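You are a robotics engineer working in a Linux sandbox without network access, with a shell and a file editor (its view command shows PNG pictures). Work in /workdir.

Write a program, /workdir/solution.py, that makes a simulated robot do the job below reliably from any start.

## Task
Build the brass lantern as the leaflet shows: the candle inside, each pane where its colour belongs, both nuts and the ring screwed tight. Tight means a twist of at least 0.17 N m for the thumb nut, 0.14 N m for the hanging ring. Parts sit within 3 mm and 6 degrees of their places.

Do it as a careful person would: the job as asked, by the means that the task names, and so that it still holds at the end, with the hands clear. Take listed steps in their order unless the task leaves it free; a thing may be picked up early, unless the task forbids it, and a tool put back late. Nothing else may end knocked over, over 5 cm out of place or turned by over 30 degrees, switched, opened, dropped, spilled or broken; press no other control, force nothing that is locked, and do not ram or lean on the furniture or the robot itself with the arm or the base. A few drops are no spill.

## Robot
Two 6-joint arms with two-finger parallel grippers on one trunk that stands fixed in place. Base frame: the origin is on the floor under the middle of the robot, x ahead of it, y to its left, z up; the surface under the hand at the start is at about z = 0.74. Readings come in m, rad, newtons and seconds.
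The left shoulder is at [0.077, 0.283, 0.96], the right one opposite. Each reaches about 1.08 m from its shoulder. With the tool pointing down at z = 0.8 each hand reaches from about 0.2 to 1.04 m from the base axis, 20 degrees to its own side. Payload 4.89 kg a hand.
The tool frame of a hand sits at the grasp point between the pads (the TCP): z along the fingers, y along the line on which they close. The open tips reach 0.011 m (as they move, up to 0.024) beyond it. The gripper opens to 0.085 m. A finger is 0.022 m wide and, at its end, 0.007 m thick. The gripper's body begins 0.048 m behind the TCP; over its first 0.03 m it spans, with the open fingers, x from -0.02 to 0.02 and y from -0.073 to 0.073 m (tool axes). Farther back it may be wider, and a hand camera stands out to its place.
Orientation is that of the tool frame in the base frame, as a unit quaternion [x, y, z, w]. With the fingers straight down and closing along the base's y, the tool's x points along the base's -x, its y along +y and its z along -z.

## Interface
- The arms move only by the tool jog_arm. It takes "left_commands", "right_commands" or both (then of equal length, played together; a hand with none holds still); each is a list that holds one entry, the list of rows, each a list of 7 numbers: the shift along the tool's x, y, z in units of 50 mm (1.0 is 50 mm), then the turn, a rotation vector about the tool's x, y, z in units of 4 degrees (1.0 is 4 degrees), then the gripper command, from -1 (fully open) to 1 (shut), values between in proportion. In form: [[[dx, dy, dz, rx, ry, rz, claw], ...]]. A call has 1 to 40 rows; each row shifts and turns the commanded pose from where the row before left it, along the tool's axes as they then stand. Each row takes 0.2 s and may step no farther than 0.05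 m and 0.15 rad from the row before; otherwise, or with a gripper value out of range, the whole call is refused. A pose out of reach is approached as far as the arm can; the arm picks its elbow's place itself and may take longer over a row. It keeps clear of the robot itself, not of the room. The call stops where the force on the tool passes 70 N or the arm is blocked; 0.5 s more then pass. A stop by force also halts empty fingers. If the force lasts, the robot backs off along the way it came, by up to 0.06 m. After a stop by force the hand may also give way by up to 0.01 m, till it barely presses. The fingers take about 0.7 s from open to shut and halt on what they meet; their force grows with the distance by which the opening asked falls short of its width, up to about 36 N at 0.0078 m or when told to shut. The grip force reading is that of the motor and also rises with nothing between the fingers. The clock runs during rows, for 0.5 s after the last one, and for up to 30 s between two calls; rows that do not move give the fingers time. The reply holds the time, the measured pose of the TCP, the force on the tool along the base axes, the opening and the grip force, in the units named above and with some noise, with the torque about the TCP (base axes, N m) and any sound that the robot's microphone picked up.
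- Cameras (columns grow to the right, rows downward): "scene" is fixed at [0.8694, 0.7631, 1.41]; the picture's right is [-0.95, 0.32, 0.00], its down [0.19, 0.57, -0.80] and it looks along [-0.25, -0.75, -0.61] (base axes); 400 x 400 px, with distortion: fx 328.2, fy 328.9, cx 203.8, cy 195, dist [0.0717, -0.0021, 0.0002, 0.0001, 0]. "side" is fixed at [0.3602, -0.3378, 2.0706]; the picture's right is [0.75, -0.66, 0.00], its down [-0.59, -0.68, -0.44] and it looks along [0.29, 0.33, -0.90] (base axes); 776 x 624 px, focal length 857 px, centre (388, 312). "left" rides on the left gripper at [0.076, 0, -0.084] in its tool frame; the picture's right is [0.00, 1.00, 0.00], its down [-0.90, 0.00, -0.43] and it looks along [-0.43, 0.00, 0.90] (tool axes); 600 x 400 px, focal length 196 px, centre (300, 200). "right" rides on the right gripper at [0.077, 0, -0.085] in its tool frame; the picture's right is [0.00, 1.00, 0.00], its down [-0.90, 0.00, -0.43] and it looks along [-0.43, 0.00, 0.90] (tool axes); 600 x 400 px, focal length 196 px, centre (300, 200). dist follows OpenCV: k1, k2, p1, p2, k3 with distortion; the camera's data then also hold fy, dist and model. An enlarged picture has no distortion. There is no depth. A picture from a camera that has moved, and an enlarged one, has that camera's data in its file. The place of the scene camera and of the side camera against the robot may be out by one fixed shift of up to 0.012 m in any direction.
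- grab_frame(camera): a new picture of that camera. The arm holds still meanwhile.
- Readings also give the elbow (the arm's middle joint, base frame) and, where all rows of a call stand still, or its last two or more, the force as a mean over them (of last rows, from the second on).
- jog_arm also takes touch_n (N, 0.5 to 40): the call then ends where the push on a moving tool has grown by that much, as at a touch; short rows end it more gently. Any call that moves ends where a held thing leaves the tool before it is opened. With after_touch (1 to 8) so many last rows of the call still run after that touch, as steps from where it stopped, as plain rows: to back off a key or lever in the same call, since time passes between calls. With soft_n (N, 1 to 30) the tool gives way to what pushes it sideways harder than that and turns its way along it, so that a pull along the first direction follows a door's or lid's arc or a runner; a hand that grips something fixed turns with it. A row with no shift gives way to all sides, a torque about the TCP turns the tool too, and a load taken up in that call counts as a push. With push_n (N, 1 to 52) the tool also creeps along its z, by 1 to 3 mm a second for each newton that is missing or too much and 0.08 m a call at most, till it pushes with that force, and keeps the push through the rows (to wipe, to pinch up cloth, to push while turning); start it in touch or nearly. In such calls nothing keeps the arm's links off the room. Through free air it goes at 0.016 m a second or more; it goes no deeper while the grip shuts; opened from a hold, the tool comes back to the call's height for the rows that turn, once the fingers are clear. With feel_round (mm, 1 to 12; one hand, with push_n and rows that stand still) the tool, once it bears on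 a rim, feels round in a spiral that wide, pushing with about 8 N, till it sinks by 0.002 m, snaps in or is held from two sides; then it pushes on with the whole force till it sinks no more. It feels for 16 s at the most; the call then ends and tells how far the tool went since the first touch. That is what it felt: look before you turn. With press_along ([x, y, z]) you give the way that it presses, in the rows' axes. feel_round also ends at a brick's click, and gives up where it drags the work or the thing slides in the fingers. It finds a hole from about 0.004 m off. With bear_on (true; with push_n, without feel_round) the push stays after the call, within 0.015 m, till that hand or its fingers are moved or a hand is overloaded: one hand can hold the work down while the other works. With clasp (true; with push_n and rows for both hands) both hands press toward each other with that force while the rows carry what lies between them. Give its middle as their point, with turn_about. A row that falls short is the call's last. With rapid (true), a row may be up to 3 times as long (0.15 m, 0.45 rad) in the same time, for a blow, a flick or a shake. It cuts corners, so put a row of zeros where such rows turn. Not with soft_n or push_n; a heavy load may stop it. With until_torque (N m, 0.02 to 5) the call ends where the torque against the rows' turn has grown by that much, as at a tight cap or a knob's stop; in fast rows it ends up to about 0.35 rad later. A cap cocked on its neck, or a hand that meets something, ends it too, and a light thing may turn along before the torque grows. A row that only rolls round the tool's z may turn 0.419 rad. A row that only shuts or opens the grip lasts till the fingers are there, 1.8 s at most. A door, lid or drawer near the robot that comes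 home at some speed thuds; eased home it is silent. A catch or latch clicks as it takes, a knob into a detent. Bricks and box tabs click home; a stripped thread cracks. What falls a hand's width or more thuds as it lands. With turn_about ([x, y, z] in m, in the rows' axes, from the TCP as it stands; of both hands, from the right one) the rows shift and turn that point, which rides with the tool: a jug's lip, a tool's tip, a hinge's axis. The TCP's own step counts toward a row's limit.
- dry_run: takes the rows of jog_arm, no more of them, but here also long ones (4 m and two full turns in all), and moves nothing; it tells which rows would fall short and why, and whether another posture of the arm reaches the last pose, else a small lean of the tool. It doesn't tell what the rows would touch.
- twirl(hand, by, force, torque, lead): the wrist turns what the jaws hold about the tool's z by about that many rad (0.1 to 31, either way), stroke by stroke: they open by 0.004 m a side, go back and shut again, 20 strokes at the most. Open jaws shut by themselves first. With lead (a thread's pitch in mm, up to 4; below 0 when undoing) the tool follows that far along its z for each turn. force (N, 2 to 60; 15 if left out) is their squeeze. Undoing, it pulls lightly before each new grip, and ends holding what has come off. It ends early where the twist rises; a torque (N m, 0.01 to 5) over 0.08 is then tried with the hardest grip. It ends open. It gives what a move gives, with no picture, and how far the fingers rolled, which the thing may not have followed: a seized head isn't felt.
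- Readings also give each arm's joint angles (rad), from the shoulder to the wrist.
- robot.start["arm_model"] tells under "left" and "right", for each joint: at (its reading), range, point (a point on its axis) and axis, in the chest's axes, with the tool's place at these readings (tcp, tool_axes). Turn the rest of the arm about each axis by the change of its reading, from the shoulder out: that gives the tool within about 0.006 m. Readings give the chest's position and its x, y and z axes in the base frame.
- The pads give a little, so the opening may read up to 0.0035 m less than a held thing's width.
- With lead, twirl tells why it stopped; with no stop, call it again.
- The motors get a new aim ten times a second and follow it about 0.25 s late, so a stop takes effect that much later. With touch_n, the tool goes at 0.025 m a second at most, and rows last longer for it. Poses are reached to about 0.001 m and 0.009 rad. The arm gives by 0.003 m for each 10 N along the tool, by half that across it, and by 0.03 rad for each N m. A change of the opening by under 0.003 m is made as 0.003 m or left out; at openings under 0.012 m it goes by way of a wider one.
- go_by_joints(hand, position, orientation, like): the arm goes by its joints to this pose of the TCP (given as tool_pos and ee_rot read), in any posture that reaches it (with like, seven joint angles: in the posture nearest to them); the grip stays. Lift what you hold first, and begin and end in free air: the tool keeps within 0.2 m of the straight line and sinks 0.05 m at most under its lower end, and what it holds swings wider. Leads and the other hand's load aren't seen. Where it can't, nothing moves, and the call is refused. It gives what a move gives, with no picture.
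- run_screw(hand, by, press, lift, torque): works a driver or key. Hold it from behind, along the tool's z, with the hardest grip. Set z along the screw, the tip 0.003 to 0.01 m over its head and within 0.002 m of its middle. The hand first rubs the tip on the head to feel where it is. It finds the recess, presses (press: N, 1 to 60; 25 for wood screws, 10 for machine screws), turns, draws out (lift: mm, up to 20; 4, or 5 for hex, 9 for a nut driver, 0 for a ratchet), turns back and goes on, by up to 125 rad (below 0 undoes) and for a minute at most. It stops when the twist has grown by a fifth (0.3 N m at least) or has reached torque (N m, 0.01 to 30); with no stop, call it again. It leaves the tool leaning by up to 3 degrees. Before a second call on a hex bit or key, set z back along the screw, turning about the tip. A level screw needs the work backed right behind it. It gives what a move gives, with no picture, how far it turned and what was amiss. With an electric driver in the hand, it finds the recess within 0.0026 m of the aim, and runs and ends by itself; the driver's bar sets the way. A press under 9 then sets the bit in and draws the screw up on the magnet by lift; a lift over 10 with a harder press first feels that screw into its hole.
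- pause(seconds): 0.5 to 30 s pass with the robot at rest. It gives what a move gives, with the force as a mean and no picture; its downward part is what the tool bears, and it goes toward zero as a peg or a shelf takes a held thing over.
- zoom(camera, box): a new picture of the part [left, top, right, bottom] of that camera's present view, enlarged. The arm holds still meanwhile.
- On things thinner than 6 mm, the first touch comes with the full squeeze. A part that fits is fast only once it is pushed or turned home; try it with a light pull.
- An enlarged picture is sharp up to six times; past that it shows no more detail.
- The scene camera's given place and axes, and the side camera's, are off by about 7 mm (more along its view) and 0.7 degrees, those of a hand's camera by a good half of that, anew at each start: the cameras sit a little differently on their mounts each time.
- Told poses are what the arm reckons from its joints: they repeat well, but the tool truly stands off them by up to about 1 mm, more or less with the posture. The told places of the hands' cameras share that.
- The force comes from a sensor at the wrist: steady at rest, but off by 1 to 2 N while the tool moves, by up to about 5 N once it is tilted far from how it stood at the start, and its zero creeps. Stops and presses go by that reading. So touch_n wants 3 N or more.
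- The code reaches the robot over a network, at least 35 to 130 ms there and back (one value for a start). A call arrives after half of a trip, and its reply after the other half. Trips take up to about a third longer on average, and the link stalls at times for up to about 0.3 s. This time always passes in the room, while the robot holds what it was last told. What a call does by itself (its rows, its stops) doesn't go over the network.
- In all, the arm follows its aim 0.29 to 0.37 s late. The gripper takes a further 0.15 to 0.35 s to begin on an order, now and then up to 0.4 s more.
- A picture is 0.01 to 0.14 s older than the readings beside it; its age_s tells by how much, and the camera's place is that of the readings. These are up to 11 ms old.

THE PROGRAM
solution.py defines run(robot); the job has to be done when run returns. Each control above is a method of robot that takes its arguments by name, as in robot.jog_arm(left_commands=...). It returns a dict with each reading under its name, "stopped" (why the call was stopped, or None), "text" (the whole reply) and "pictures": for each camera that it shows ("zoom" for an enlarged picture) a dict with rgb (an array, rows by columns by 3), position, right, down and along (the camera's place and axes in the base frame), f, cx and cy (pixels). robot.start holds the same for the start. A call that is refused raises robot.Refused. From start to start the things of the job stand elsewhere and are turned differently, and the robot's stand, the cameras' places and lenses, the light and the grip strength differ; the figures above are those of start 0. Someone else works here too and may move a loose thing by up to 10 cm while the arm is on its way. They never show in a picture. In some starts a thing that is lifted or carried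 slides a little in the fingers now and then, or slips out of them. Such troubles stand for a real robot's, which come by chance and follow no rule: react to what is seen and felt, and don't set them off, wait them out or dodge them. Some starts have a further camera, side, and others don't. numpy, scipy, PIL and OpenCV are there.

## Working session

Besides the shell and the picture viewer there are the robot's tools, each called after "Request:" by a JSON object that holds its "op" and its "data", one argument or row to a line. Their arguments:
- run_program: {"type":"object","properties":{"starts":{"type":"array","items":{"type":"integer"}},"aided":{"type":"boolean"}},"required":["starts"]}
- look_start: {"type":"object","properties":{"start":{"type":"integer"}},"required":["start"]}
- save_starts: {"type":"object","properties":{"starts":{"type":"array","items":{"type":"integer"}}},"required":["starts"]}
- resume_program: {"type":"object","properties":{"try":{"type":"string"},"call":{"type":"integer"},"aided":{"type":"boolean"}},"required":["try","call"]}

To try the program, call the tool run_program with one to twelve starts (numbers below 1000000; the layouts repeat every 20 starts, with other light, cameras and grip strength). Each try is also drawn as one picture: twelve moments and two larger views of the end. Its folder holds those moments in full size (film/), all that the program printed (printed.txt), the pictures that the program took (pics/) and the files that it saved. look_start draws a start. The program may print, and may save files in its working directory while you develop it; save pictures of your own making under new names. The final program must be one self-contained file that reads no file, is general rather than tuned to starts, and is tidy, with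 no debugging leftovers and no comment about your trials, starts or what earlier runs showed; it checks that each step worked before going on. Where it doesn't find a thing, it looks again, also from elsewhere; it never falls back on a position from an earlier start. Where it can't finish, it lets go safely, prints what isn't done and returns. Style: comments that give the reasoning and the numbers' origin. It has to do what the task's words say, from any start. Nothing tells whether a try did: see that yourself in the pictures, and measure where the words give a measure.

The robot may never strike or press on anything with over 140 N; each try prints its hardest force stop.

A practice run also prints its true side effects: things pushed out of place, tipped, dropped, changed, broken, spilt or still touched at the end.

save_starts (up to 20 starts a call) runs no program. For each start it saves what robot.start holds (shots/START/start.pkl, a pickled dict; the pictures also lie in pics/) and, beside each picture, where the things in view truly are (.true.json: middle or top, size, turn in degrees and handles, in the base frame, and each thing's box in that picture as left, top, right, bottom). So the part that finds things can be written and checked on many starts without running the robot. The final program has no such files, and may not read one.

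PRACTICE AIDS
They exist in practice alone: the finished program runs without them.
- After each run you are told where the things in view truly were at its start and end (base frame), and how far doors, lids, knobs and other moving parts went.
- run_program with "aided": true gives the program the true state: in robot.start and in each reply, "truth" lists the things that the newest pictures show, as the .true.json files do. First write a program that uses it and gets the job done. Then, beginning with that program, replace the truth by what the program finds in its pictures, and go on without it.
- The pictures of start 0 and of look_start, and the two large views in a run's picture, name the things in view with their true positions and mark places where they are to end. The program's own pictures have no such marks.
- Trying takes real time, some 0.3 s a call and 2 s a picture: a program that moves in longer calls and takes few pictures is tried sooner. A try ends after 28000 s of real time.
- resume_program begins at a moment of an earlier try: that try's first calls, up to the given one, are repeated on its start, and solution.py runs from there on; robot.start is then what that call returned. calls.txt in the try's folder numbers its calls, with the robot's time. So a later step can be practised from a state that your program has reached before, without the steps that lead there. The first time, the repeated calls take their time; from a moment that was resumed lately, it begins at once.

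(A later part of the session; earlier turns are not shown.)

View /workdir/v/m_scene.png

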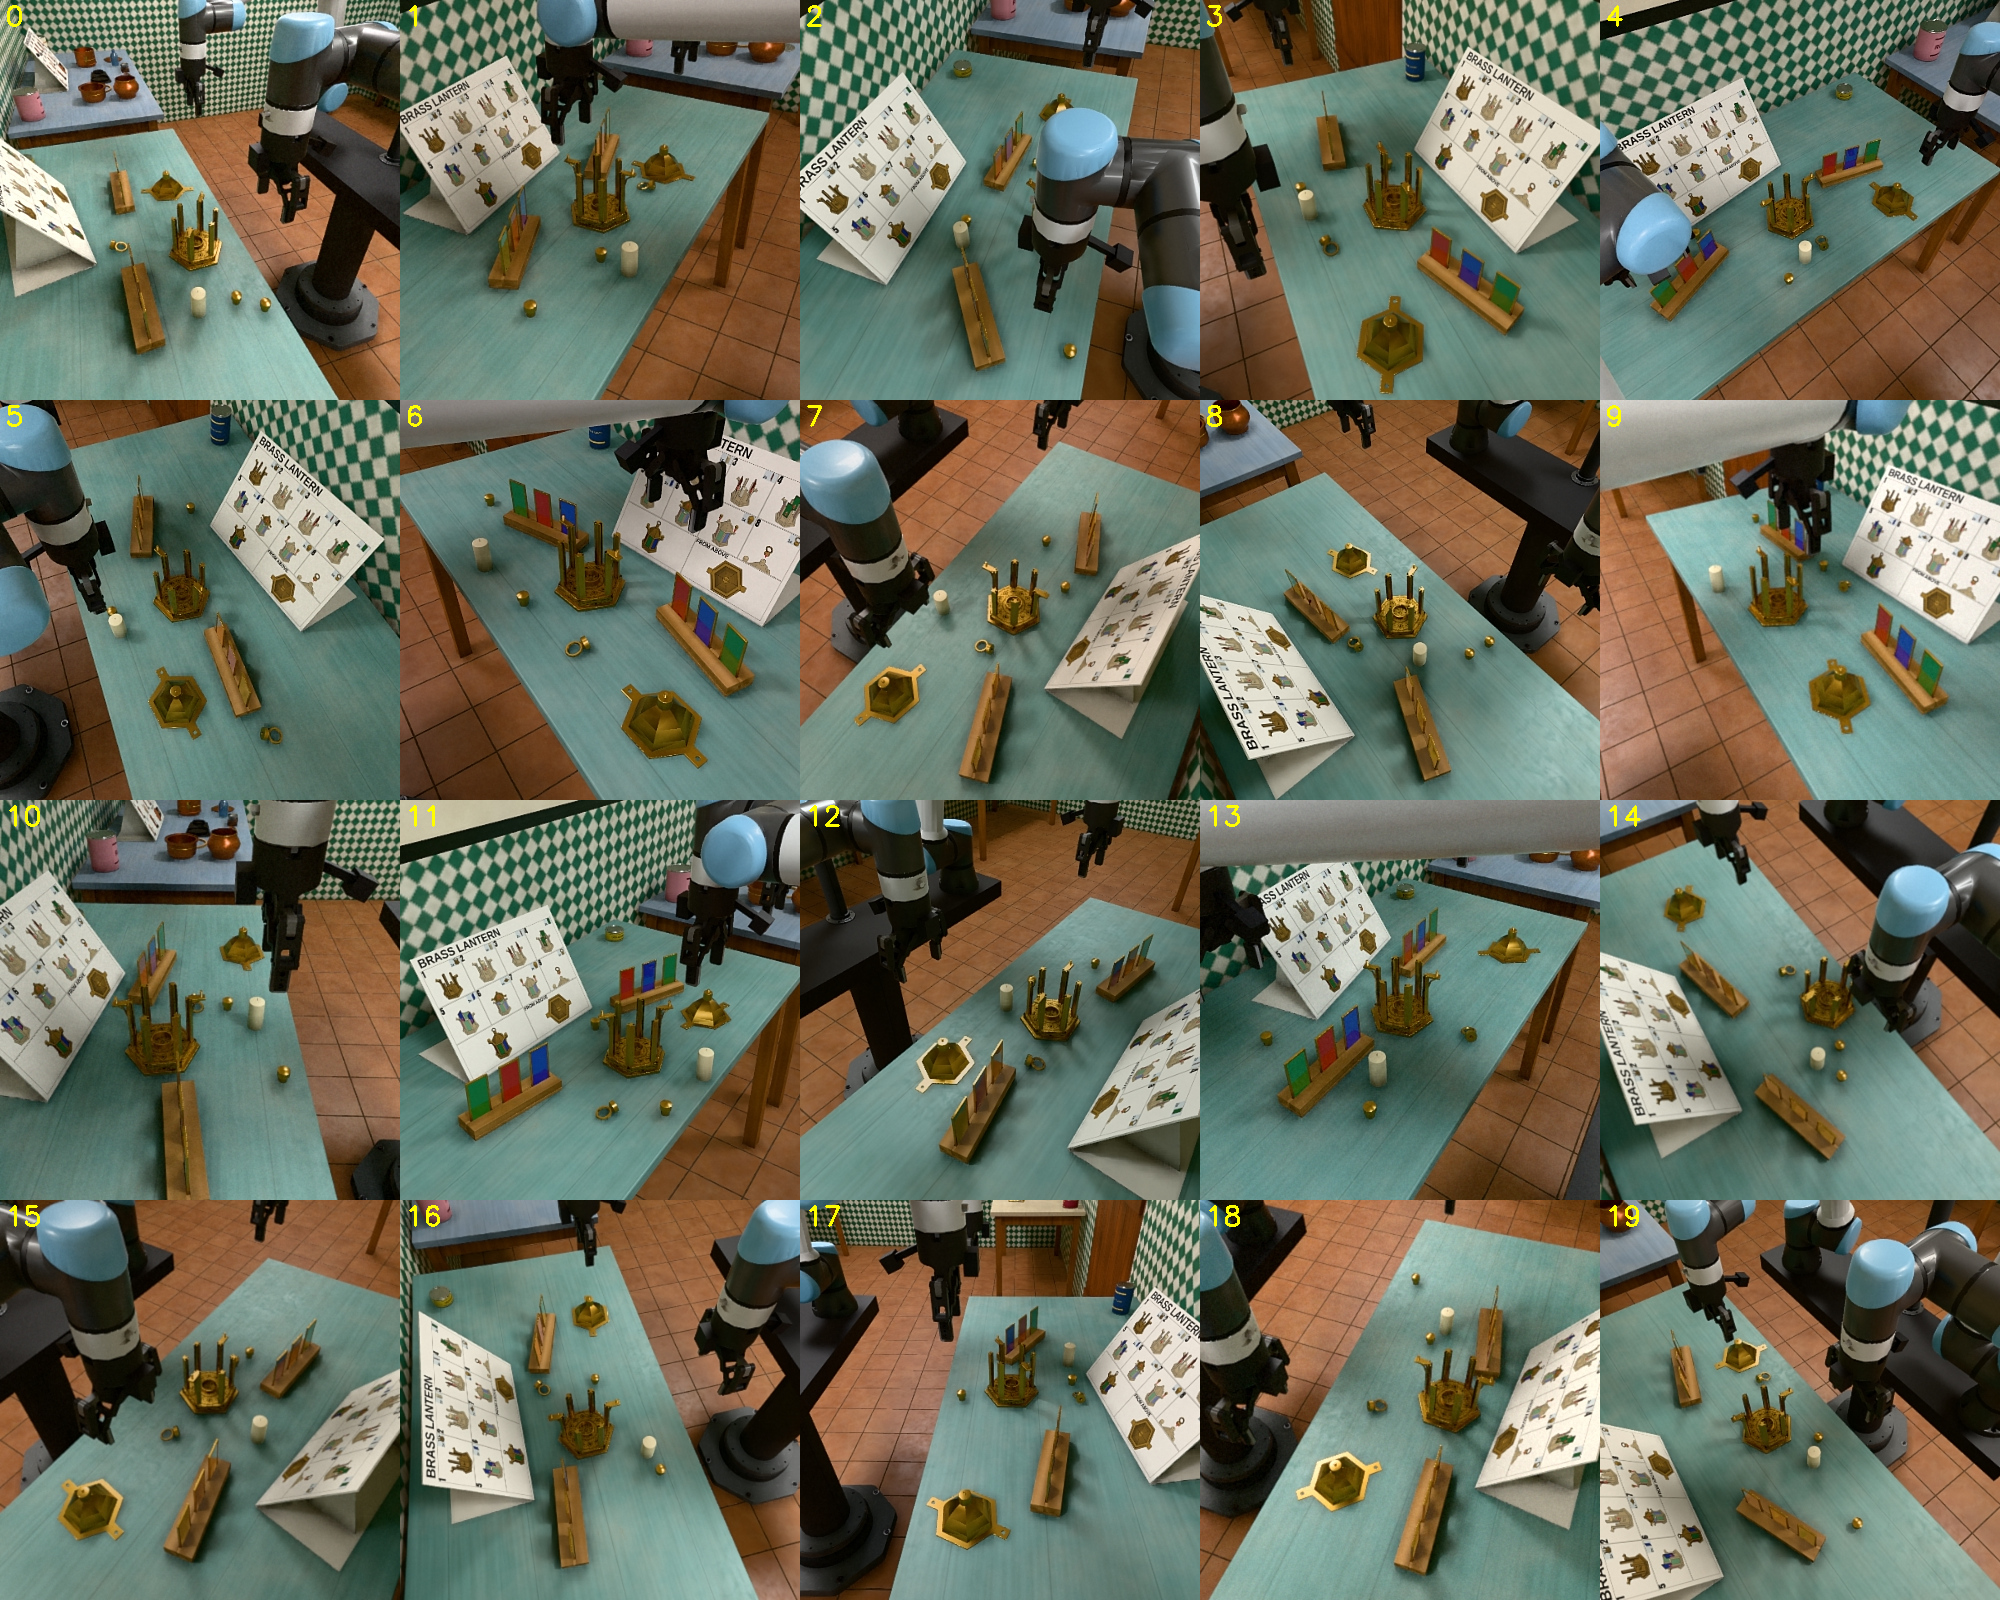

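View /workdir/v/m_side.png

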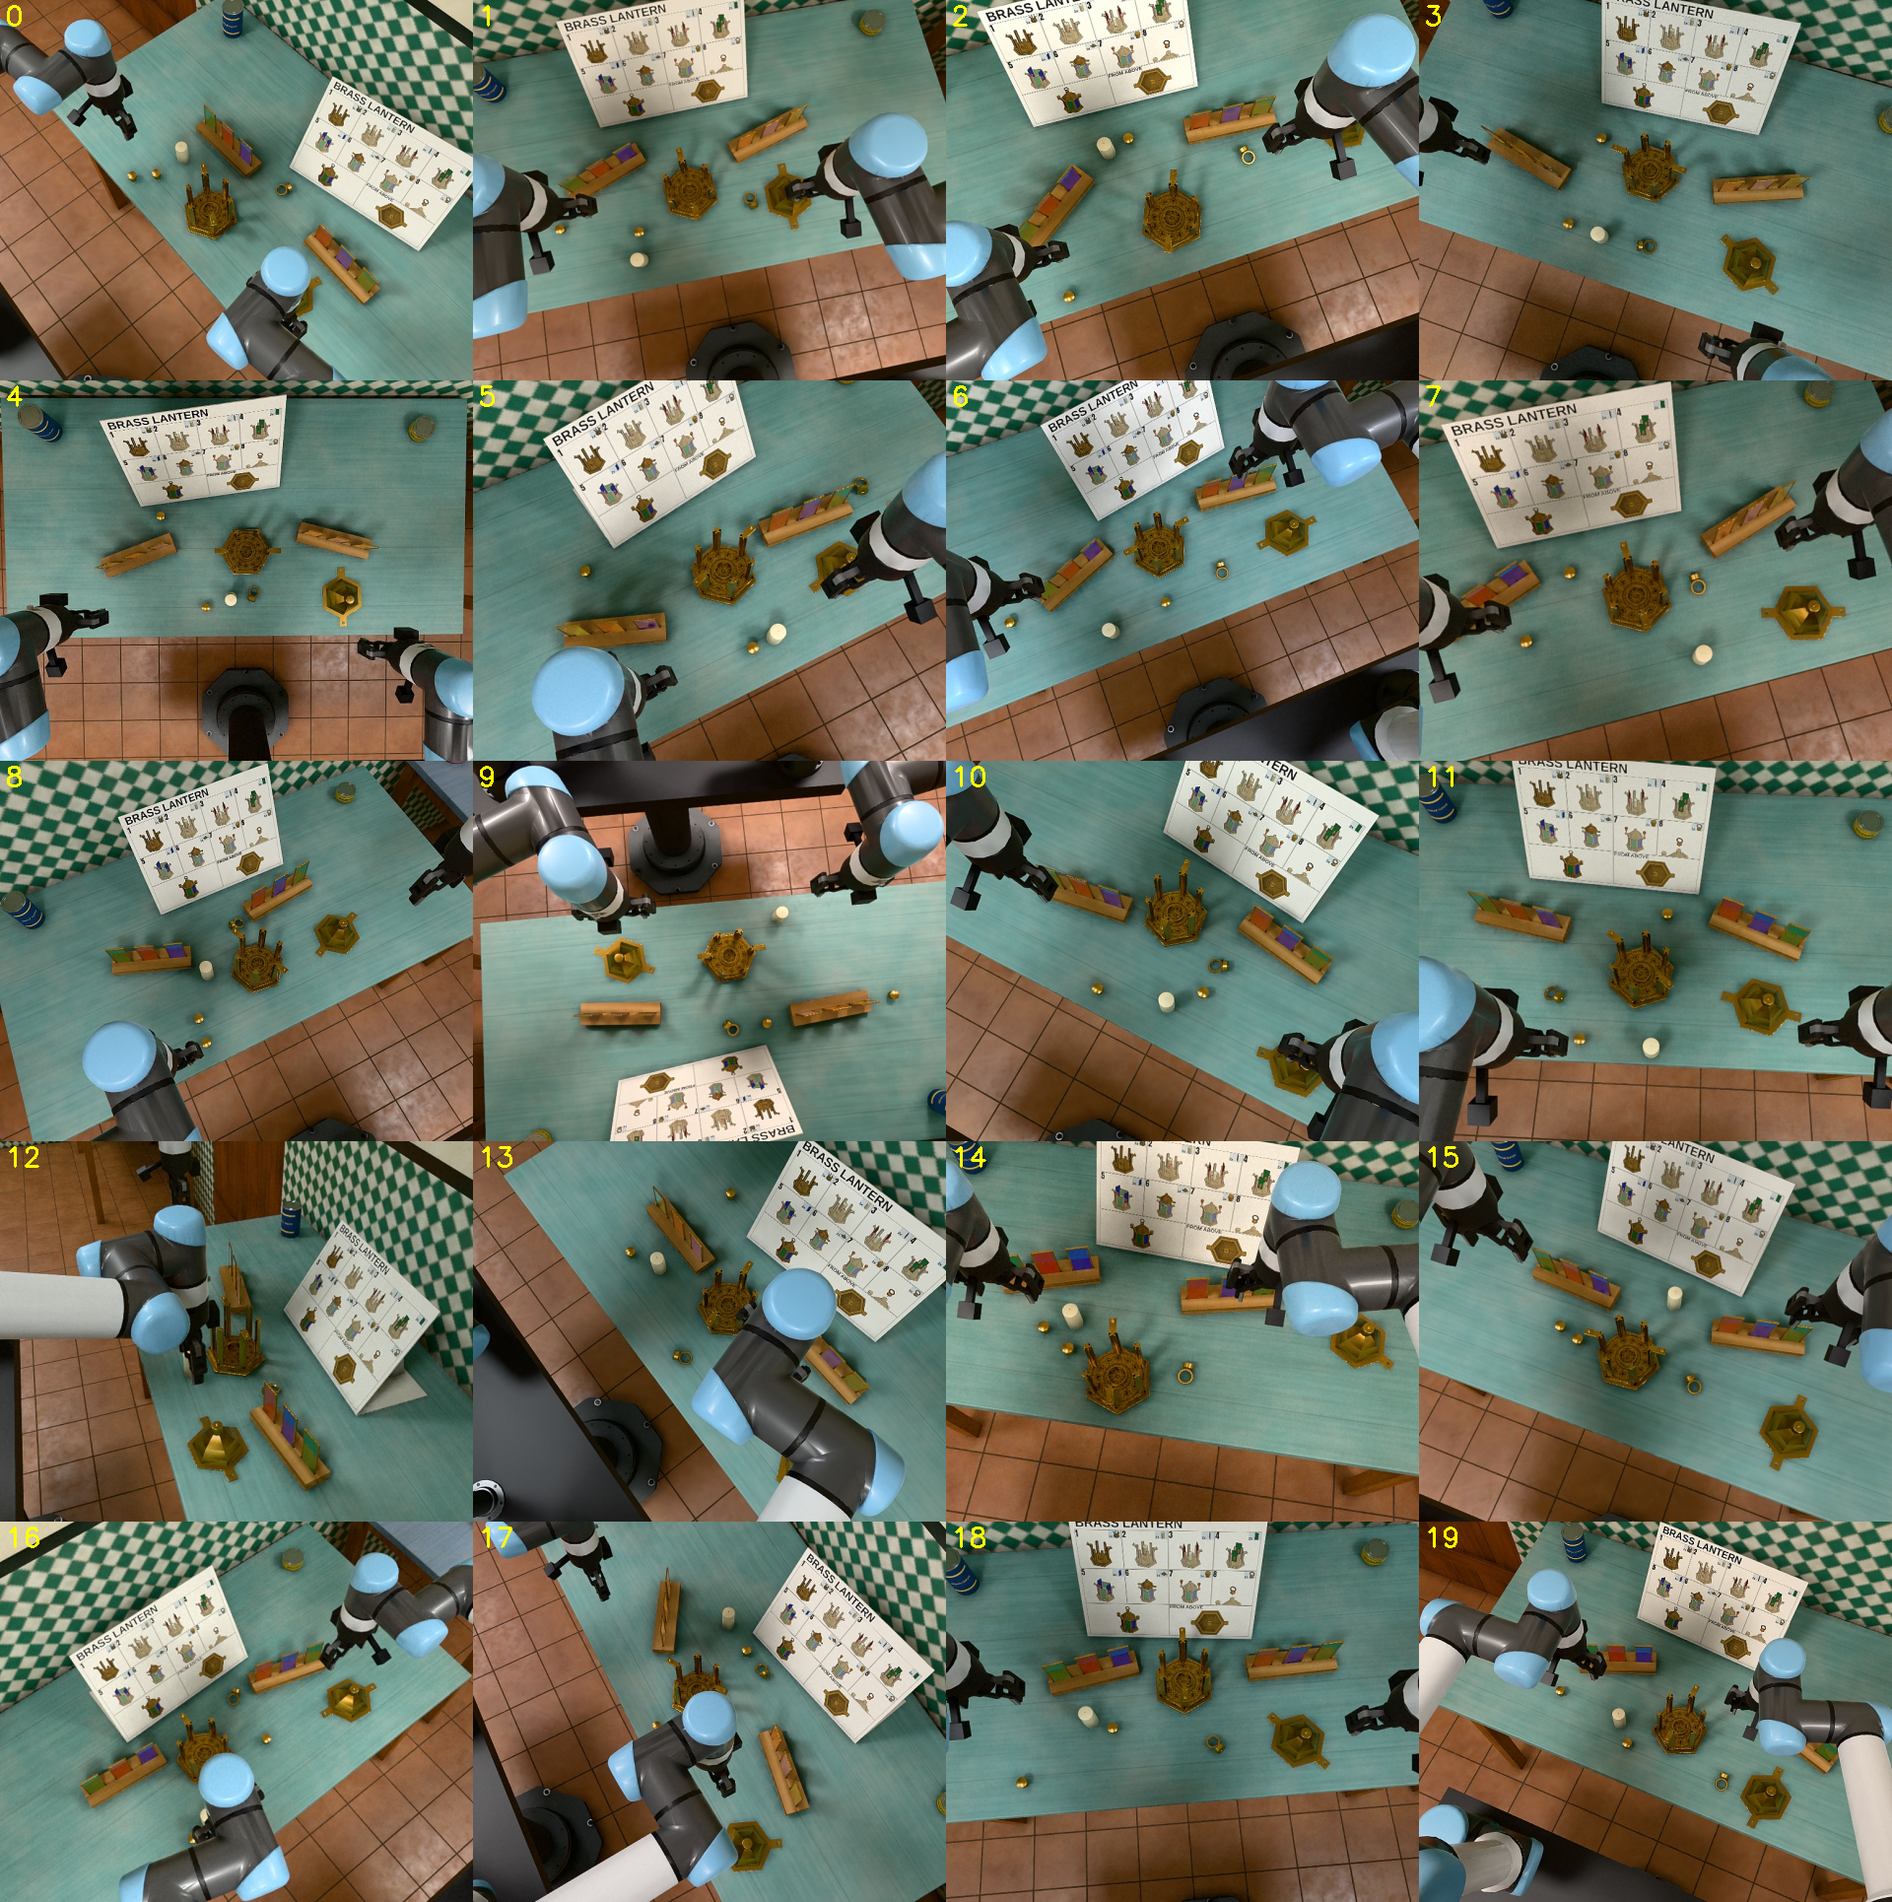

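```bash
cd /workdir; cat > solution.py <<'E'
import numpy as np, cv2, pickle
def run(robot):
    print(robot.start.keys())
    print(robot.start.get('truth'))
    print([a for a in dir(robot) if not a.startswith('__')])
    def z(cam,box,name):
        r=robot.zoom(camera=cam,box=box)
        p=r['pictures']['zoom']
        print(name,{k:(v if k!='rgb' else v.shape) for k,v in p.items()}, r['time'])
        cv2.imwrite(name+'.png',p['rgb'][...,::-1])
        return r
    r=z('side',[215,0,540,200],'leaf_all')
    print(r['text'])
    for i,(x,y) in enumerate([(220,0),(320,0),(410,0),(220,60),(320,60),(410,60),(250,100),(360,100)]):
        z('side',[x,y,x+130,y+104],f'leaf_{i}')
    z('side',[320,190,460,330],'frame')
    z('side',[510,300,650,420],'roof')
    z('side',[400,320,480,390],'ring')
    z('side',[210,280,310,360],'nut')
    z('side',[150,200,330,280],'rack')
E
```

```text
(no output)
```

Request:
{"op": "run_program", "data": {
  "starts": [18],
  "aided": true
}}

```text
start 18: the program crashed; ended at 0 s after 1 calls; force stops 0; side effects: none; picture: runs/002_start18/film.png
truly, at the start (base frame, m): lantern frame middle [0.798, 0.045, 0.814], turned 178.0 degrees; green pane middle [0.829, 0.338, 0.802], turned -80.0 degrees; red pane middle [0.842, 0.264, 0.802], turned -80.0 degrees; blue pane middle [0.855, 0.191, 0.802], turned -80.0 degrees; red pane middle [0.824, -0.15, 0.802], turned -88.0 degrees; blue pane middle [0.828, -0.225, 0.802], turned -88.0 degrees; green pane middle [0.831, -0.3, 0.802], turned -88.0 degrees; pillar candle middle [0.722, 0.275, 0.776], turned -7.0 degrees; lantern roof middle [0.635, -0.216, 0.781], turned 41.0 degrees; thumb nut middle [0.696, 0.221, 0.755], turned 54.0 degrees; thumb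 nut middle [0.583, 0.432, 0.755], turned -8.0 degrees; hanging ring middle [0.642, -0.016, 0.748], turned 125.0 degrees; pane rack middle [0.842, 0.264, 0.753], turned -80.0 degrees; pane rack middle [0.828, -0.225, 0.753], turned -88.0 degrees
truly, at the end (base frame, m): lantern frame middle [0.798, 0.045, 0.814], turned 178.0 degrees; green pane middle [0.829, 0.338, 0.802], turned -80.0 degrees; red pane middle [0.842, 0.264, 0.802], turned -80.0 degrees; blue pane middle [0.855, 0.191, 0.802], turned -80.0 degrees; red pane middle [0.824, -0.15, 0.802], turned -88.0 degrees; blue pane middle [0.828, -0.225, 0.802], turned -88.0 degrees; green pane middle [0.831, -0.3, 0.802], turned -88.0 degrees; pillar candle middle [0.722, 0.275, 0.776], turned -7.0 degrees; lantern roof middle [0.635, -0.216, 0.781], turned 41.0 degrees; thumb nut middle [0.696, 0.221, 0.755], turned 54.0 degrees; thumb nut middle [0.583, 0.432, 0.755], turned -8.0 degrees; hanging ring middle [0.642, -0.016, 0.748], turned 125.0 degrees; pane rack middle [0.842, 0.264, 0.753], turned -80.0 degrees; pane rack middle [0.828, -0.225, 0.753], turned -88.0 degrees
': 0, 'foot_top_z': [0.74, 0.888]}, {'name': 'green pane', 'centre': [0.829, 0.338, 0.802], 'size': [0.048, 0.004, 0.108], 'yaw': -80.0, 'tilt': 0, 'foot_top_z': [0.748, 0.856]}, {'name': 'red pane', 'centre': [0.842, 0.264, 0.802], 'size': [0.048, 0.004, 0.108], 'yaw': -80.0, 'tilt': 0, 'foot_top_z': [0.748, 0.856]}, {'name': 'blue pane', 'centre': [0.855, 0.191, 0.802], 'size': [0.048, 0.004, 0.108], 'yaw': -80.0, 'tilt': 0, 'foot_top_z': [0.748, 0.856]}, {'name': 'red pane', 'centre': [0.824, -0.15, 0.802], 'size': [0.048, 0.004, 0.108], 'yaw': -88.0, 'tilt': 0, 'foot_top_z': [0.748, 0.856]}, {'name': 'blue pane', 'centre': [0.828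, -0.225, 0.802], 'size': [0.048, 0.004, 0.108], 'yaw': -88.0, 'tilt': 0, 'foot_top_z': [0.748, 0.856]}, {'name': 'green pane', 'centre': [0.831, -0.3, 0.802], 'size': [0.048, 0.004, 0.108], 'yaw': -88.0, 'tilt': 0, 'foot_top_z': [0.748, 0.856]}, {'name': 'pillar candle', 'centre': [0.722, 0.275, 0.776], 'size': [0.034, 0.034, 0.072], 'yaw': -7.0, 'tilt': 0, 'foot_top_z': [0.74, 0.812]}, {'name': 'lantern roof', 'centre': [0.635, -0.216, 0.781], 'size': [0.182, 0.118, 0.082], 'yaw': 41.0, 'tilt': 0, 'foot_top_z': [0.74, 0.822], 'handles': [[0.635, -0.216, 0.804]]}, {'name': 'thumb nut', 'centre': [0.696, 0.221, 0.755], 'size': [0.025, 0.025, 0.03], 'yaw': 54.0, 'tilt': 0, 'foot_top_z': [0.74, 0.77]}, {'name': 'thumb nut', 'centre': [0.583, 0.432, 0.755], 'size': [0.025, 0.025, 0.03], 'yaw': -8.0, 'tilt': 0, 'foot_top_z': [0.74, 0.77]}, {'name': 'hanging ring', 'centre': [0.642, -0.016, 0.748], 'size': [0.039, 0.026, 0.048], 'yaw': 125.0, 'tilt': 106, 'foot_top_z': [0.729, 0.767]}, {'name': 'pane rack', 'centre': [0.842, 0.264, 0.753], 'size': [0.22, 0.06, 0.026], 'yaw': -80.0, 'tilt': 0, 'foot_top_z': [0.74, 0.766]}, {'name': 'pane rack', 'centre': [0.828, -0.225, 0.753], 'size': [0.22, 0.06, 0.026], 'yaw': -88.0, 'tilt': 0, 'foot_top_z': [0.74, 0.766]}]
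['Refused', '_answer', '_n', 'start']
Traceback (most recent call last):
  File "solution.py", line 12, in run
    r=z('side',[215,0,540,200],'leaf_all')
  File "solution.py", line 9, in z
    print(name,{k:(v if k!='rgb' else v.shape) for k,v in p.items()}, r['time'])
                                                                      ~^^^^^^^^
KeyError: 'time'
```

```bash
cd /workdir; sed -i "s/, r\['time'\])/, list(r))/" solution.py; ls -R runs
```

```text
runs:
002_start18

runs/002_start18:
calls.txt
film
film.png
pics
printed.txt
solution.py

runs/002_start18/film:
00_0s.png
01_0s.png
02_0s.png
03_0s.png
04_0s.png
05_0s.png
06_0s.png
07_0s.png
08_0s.png
09_0s.png
10_0s.png
11_0s.png

runs/002_start18/pics:
000_left.json
000_left.png
000_right.json
000_right.png
000_scene.json
000_scene.png
000_side.json
000_side.png
001_zoom.json
001_zoom.png
```

Request:
{"op": "run_program", "data": {
  "starts": [18],
  "aided": true
}}

```text
start 18: the program ran to its end; ended at 2 s after 14 calls; force stops 0; side effects: none; picture: runs/003_start18/film.png
truly, at the start (base frame, m): lantern frame middle [0.798, 0.045, 0.814], turned 178.0 degrees; green pane middle [0.829, 0.338, 0.802], turned -80.0 degrees; red pane middle [0.842, 0.264, 0.802], turned -80.0 degrees; blue pane middle [0.855, 0.191, 0.802], turned -80.0 degrees; red pane middle [0.824, -0.15, 0.802], turned -88.0 degrees; blue pane middle [0.828, -0.225, 0.802], turned -88.0 degrees; green pane middle [0.831, -0.3, 0.802], turned -88.0 degrees; pillar candle middle [0.722, 0.275, 0.776], turned -7.0 degrees; lantern roof middle [0.635, -0.216, 0.781], turned 41.0 degrees; thumb nut middle [0.696, 0.221, 0.755], turned 54.0 degrees; thumb nut middle [0.583, 0.432, 0.755], turned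 -8.0 degrees; hanging ring middle [0.642, -0.016, 0.748], turned 125.0 degrees; pane rack middle [0.842, 0.264, 0.753], turned -80.0 degrees; pane rack middle [0.828, -0.225, 0.753], turned -88.0 degrees
truly, at the end (base frame, m): lantern frame middle [0.798, 0.045, 0.814], turned 178.0 degrees; green pane middle [0.829, 0.338, 0.802], turned -80.0 degrees; red pane middle [0.842, 0.264, 0.802], turned -80.0 degrees; blue pane middle [0.855, 0.191, 0.802], turned -80.0 degrees; red pane middle [0.824, -0.15, 0.802], turned -88.0 degrees; blue pane middle [0.828, -0.225, 0.802], turned -88.0 degrees; green pane middle [0.831, -0.3, 0.802], turned -88.0 degrees; pillar candle middle [0.722, 0.275, 0.776], turned -7.0 degrees; lantern roof middle [0.635, -0.216, 0.781], turned 41.0 degrees; thumb nut middle [0.696, 0.221, 0.755], turned 54.0 degrees; thumb nut middle [0.583, 0.432, 0.755], turned -8.0 degrees; hanging ring middle [0.642, -0.016, 0.748], turned 125.0 degrees; pane rack middle [0.842, 0.264, 0.753], turned -80.0 degrees; pane rack middle [0.828, -0.225, 0.753], turned -88.0 degrees
s own', 'truth', 'pictures']
leaf_6 {'position': array([0.4171, 0.0729, 1.7524]), 'right': array([-0.0756, -0.9971,  0.    ]), 'down': array([-0.9521,  0.0722, -0.2972]), 'along': array([ 0.2964, -0.0225, -0.9548]), 'f': 4244.6, 'cx': 823.8, 'cy': 1267.1, 'age_s': 0.049, 'rgb': (624, 776, 3)} ['stopped', 'text', '5.97 times; it has an f, cx and cy of its own', 'truth', 'pictures']
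leaf_7 {'position': array([0.4171, 0.0729, 1.7524]), 'right': array([-0.0756, -0.9971,  0.    ]), 'down': array([-0.9521,  0.0722, -0.2972]), 'along': array([ 0.2964, -0.0225, -0.9548]), 'f': 4244.6, 'cx': 167.1, 'cy': 1267.1, 'age_s': 0.023, 'rgb': (624, 776, 3)} ['stopped', 'text', '5.97 times; it has an f, cx and cy of its own', 'truth', 'pictures']
frame {'position': array([0.4171, 0.0729, 1.7524]), 'right': array([-0.0756, -0.9971,  0.    ]), 'down': array([-0.9521,  0.0722, -0.2972]), 'along': array([ 0.2964, -0.0225, -0.9548]), 'f': 3169.4, 'cx': 379.1, 'cy': 543.8, 'age_s': 0.05, 'rgb': (624, 776, 3)} ['stopped', 'text', '4.46 times; it has an f, cx and cy of its own', 'truth', 'pictures']
roof {'position': array([0.4171, 0.0729, 1.7524]), 'right': array([-0.0756, -0.9971,  0.    ]), 'down': array([-0.9521,  0.0722, -0.2972]), 'along': array([ 0.2964, -0.0225, -0.9548]), 'f': 3697.6, 'cx': -610.4, 'cy': 62.4, 'age_s': 0.034, 'rgb': (624, 776, 3)} ['stopped', 'text', '5.20 times; it has an f, cx and cy of its own', 'truth', 'pictures']
ring {'position': array([0.4171, 0.0729, 1.7524]), 'right': array([-0.0756, -0.9971,  0.    ]), 'down': array([-0.9521,  0.0722, -0.2972]), 'along': array([ 0.2964, -0.0225, -0.9548]), 'f': 6338.7, 'cx': -75.5, 'cy': -71.3, 'age_s': 0.041, 'rgb': (624, 776, 3)} ['stopped', 'text', '8.91 times; it has an f, cx and cy of its own', 'truth', 'pictures']
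nut {'position': array([0.4171, 0.0729, 1.7524]), 'right': array([-0.0756, -0.9971,  0.    ]), 'down': array([-0.9521,  0.0722, -0.2972]), 'along': array([ 0.2964, -0.0225, -0.9548]), 'f': 5518.0, 'cx': 1381.3, 'cy': 249.9, 'age_s': 0.034, 'rgb': (624, 776, 3)} ['stopped', 'text', '7.76 times; it has an f, cx and cy of its own', 'truth', 'pictures']
rack {'position': array([0.4171, 0.0729, 1.7524]), 'right': array([-0.0756, -0.9971,  0.    ]), 'down': array([-0.9521,  0.0722, -0.2972]), 'along': array([ 0.2964, -0.0225, -0.9548]), 'f': 3065.5, 'cx': 1026.0, 'cy': 622.4, 'age_s': 0.042, 'rgb': (624, 776, 3)} ['stopped', 'text', '4.31 times; it has an f, cx and cy of its own', 'truth', 'pictures']
```

```bash
cd /workdir; ls runs/003_start18 runs/003_start18/pics; cat runs/003_start18/calls.txt; ls; python3 -c "
import cv2,numpy as np
d='runs/003_start18/'
ims=[cv2.imread(d+f'leaf_{i}.png') for i in range(8)]
cv2.imwrite('v/a.png',np.vstack([np.hstack(ims[0:3]),np.hstack(ims[3:6])]))
cv2.imwrite('v/b.png',np.hstack(ims[6:8]))
"
```

```text
runs/003_start18:
calls.txt
film
film.png
frame.png
leaf_0.png
leaf_1.png
leaf_2.png
leaf_3.png
leaf_4.png
leaf_5.png
leaf_6.png
leaf_7.png
leaf_all.png
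nut.png
pics
printed.txt
rack.png
ring.png
roof.png
solution.py

runs/003_start18/pics:
000_left.json
000_left.png
000_right.json
000_right.png
000_scene.json
000_scene.png
000_side.json
000_side.png
001_zoom.json
001_zoom.png
002_zoom.json
002_zoom.png
003_zoom.json
003_zoom.png
004_zoom.json
004_zoom.png
005_zoom.json
005_zoom.png
006_zoom.json
006_zoom.png
007_zoom.json
007_zoom.png
008_zoom.json
008_zoom.png
009_zoom.json
009_zoom.png
010_zoom.json
010_zoom.png
011_zoom.json
011_zoom.png
012_zoom.json
012_zoom.png
013_zoom.json
013_zoom.png
014_zoom.json
014_zoom.png
1 0.1 s zoom
2 0.3 s zoom
3 0.4 s zoom
4 0.6 s zoom
5 0.7 s zoom
6 0.9 s zoom
7 1.0 s zoom
8 1.1 s zoom
9 1.3 s zoom
10 1.4 s zoom
11 1.6 s zoom
12 1.7 s zoom
13 1.9 s zoom
14 2.0 s zoom
pics
runs
shots
solution.py
start0
tools
v
```

View /workdir/v/a.png

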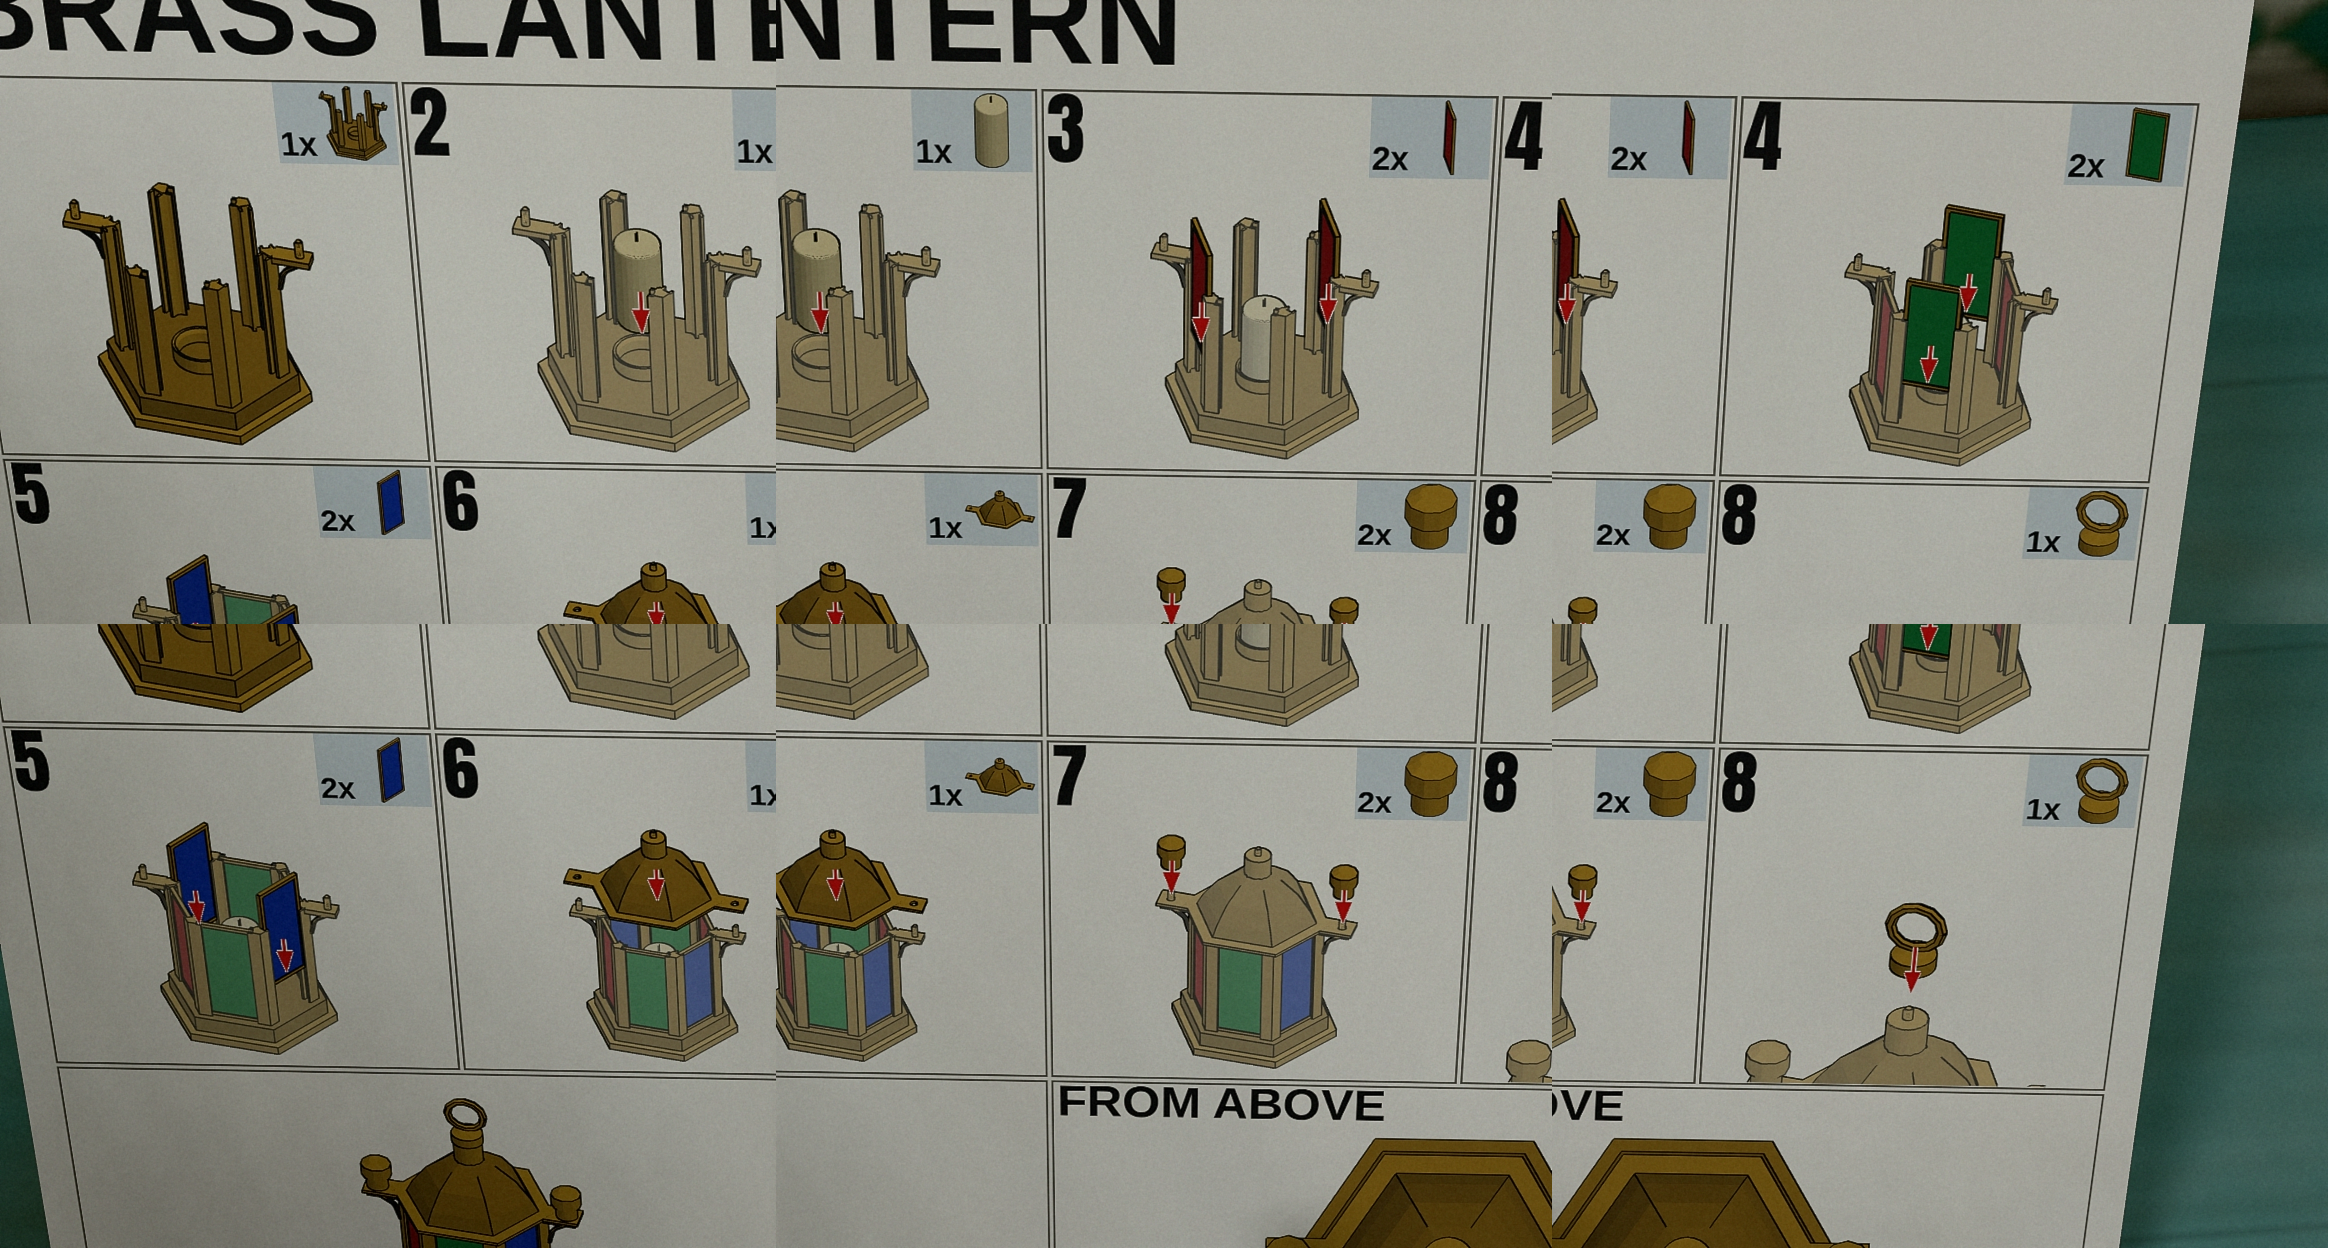

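View /workdir/v/b.png

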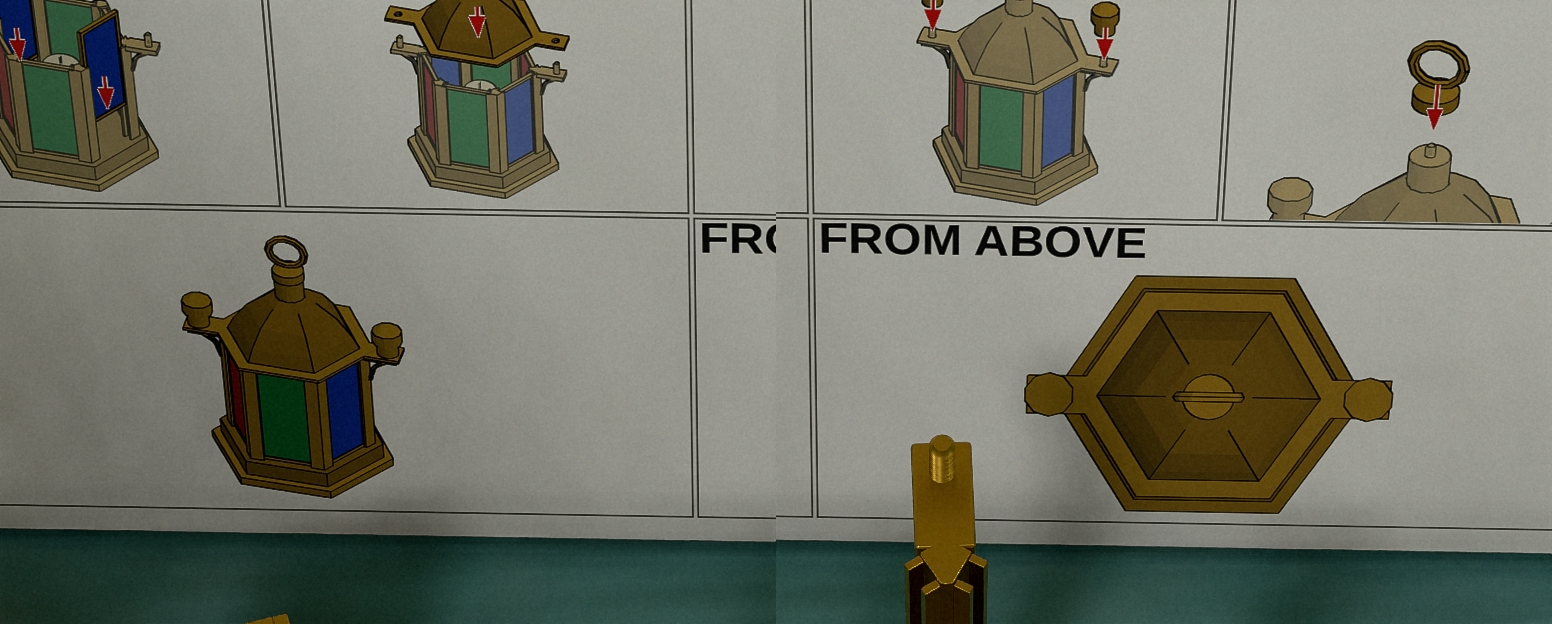

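```bash
cd /workdir; python3 -c "
import cv2,numpy as np
d='runs/003_start18/'
ims=[cv2.imread(d+f'{i}.png') for i in ['frame','roof','ring','nut','rack','leaf_all']]
print([i.shape for i in ims])
ims=[cv2.resize(i,(776,624)) for i in ims]
cv2.imwrite('v/a.png',np.vstack([np.hstack(ims[0:3]),np.hstack(ims[3:6])]))
"; cat runs/003_start18/printed.txt | cut -c1-600 | head -12
```

```text
[(624, 776, 3), (624, 776, 3), (624, 776, 3), (624, 776, 3), (624, 776, 3), (624, 776, 3)]
dict_keys(['stopped', 'text', 'time', 'left_tool_pos', 'left_ee_rot', 'left_contact_force', 'left_torque', 'left_gripper_width', 'left_finger_force', 'left_joint angles', 'left_elbow', 'right_tool_pos', 'right_ee_rot', 'right_contact_force', 'right_torque', 'right_gripper_width', 'right_finger_force', 'right_joint angles', 'right_elbow', 'chest position', 'chest axes', 'truth', 'pictures', 'arm_model'])
[{'name': 'lantern frame', 'centre': [0.798, 0.045, 0.814], 'size': [0.176, 0.135, 0.148], 'yaw': 178.0, 'tilt': 0, 'foot_top_z': [0.74, 0.888]}, {'name': 'green pane', 'centre': [0.829, 0.338, 0.802], 'size': [0.048, 0.004, 0.108], 'yaw': -80.0, 'tilt': 0, 'foot_top_z': [0.748, 0.856]}, {'name': 'red pane', 'centre': [0.842, 0.264, 0.802], 'size': [0.048, 0.004, 0.108], 'yaw': -80.0, 'tilt': 0, 'foot_top_z': [0.748, 0.856]}, {'name': 'blue pane', 'centre': [0.855, 0.191, 0.802], 'size': [0.048, 0.004, 0.108], 'yaw': -80.0, 'tilt': 0, 'foot_top_z': [0.748, 0.856]}, {'name': 'red pane', 'centre
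['Refused', '_answer', '_n', 'start']
leaf_all {'position': array([0.4171, 0.0729, 1.7524]), 'right': array([-0.0756, -0.9971,  0.    ]), 'down': array([-0.9521,  0.0722, -0.2972]), 'along': array([ 0.2964, -0.0225, -0.9548]), 'f': 1697.8, 'cx': 413.1, 'cy': 745.0, 'age_s': 0.039, 'rgb': (624, 776, 3)} ['stopped', 'text', '2.39 times; it has an f, cx and cy of its own', 'truth', 'pictures']
2.39 times; it has an f, cx and cy of its own
leaf_0 {'position': array([0.4171, 0.0729, 1.7524]), 'right': array([-0.0756, -0.9971,  0.    ]), 'down': array([-0.9521,  0.0722, -0.2972]), 'along': array([ 0.2964, -0.0225, -0.9548]), 'f': 4244.6, 'cx': 1002.8, 'cy': 1862.4, 'age_s': 0.042, 'rgb': (624, 776, 3)} ['stopped', 'text', '5.97 times; it has an f, cx and cy of its own', 'truth', 'pictures']
leaf_1 {'position': array([0.4171, 0.0729, 1.7524]), 'right': array([-0.0756, -0.9971,  0.    ]), 'down': array([-0.9521,  0.0722, -0.2972]), 'along': array([ 0.2964, -0.0225, -0.9548]), 'f': 4244.6, 'cx': 405.9, 'cy': 1862.4, 'age_s': 0.026, 'rgb': (624, 776, 3)} ['stopped', 'text', '5.97 times; it has an f, cx and cy of its own', 'truth', 'pictures']
leaf_2 {'position': array([0.4171, 0.0729, 1.7524]), 'right': array([-0.0756, -0.9971,  0.    ]), 'down': array([-0.9521,  0.0722, -0.2972]), 'along': array([ 0.2964, -0.0225, -0.9548]), 'f': 4244.6, 'cx': -131.3, 'cy': 1862.4, 'age_s': 0.033, 'rgb': (624, 776, 3)} ['stopped', 'text', '5.97 times; it has an f, cx and cy of its own', 'truth', 'pictures']
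leaf_3 {'position': array([0.4171, 0.0729, 1.7524]), 'right': array([-0.0756, -0.9971,  0.    ]), 'down': array([-0.9521,  0.0722, -0.2972]), 'along': array([ 0.2964, -0.0225, -0.9548]), 'f': 4244.6, 'cx': 1002.8, 'cy': 1505.8, 'age_s': 0.027, 'rgb': (624, 776, 3)} ['stopped', 'text', '5.97 times; it has an f, cx and cy of its own', 'truth', 'pictures']
leaf_4 {'position': array([0.4171, 0.0729, 1.7524]), 'right': array([-0.0756, -0.9971,  0.    ]), 'down': array([-0.9521,  0.0722, -0.2972]), 'along': array([ 0.2964, -0.0225, -0.9548]), 'f': 4244.6, 'cx': 405.9, 'cy': 1505.8, 'age_s': 0.024, 'rgb': (624, 776, 3)} ['stopped', 'text', '5.97 times; it has an f, cx and cy of its own', 'truth', 'pictures']
leaf_5 {'position': array([0.4171, 0.0729, 1.7524]), 'right': array([-0.0756, -0.9971,  0.    ]), 'down': array([-0.9521,  0.0722, -0.2972]), 'along': array([ 0.2964, -0.0225, -0.9548]), 'f': 4244.6, 'cx': -131.3, 'cy': 1505.8, 'age_s': 0.042, 'rgb': (624, 776, 3)} ['stopped', 'text', '5.97 times; it has an f, cx and cy of its own', 'truth', 'pictures']
leaf_6 {'position': array([0.4171, 0.0729, 1.7524]), 'right': array([-0.0756, -0.9971,  0.    ]), 'down': array([-0.9521,  0.0722, -0.2972]), 'along': array([ 0.2964, -0.0225, -0.9548]), 'f': 4244.6, 'cx': 823.8, 'cy': 1267.1, 'age_s': 0.049, 'rgb': (624, 776, 3)} ['stopped', 'text', '5.97 times; it has an f, cx and cy of its own', 'truth', 'pictures']
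```

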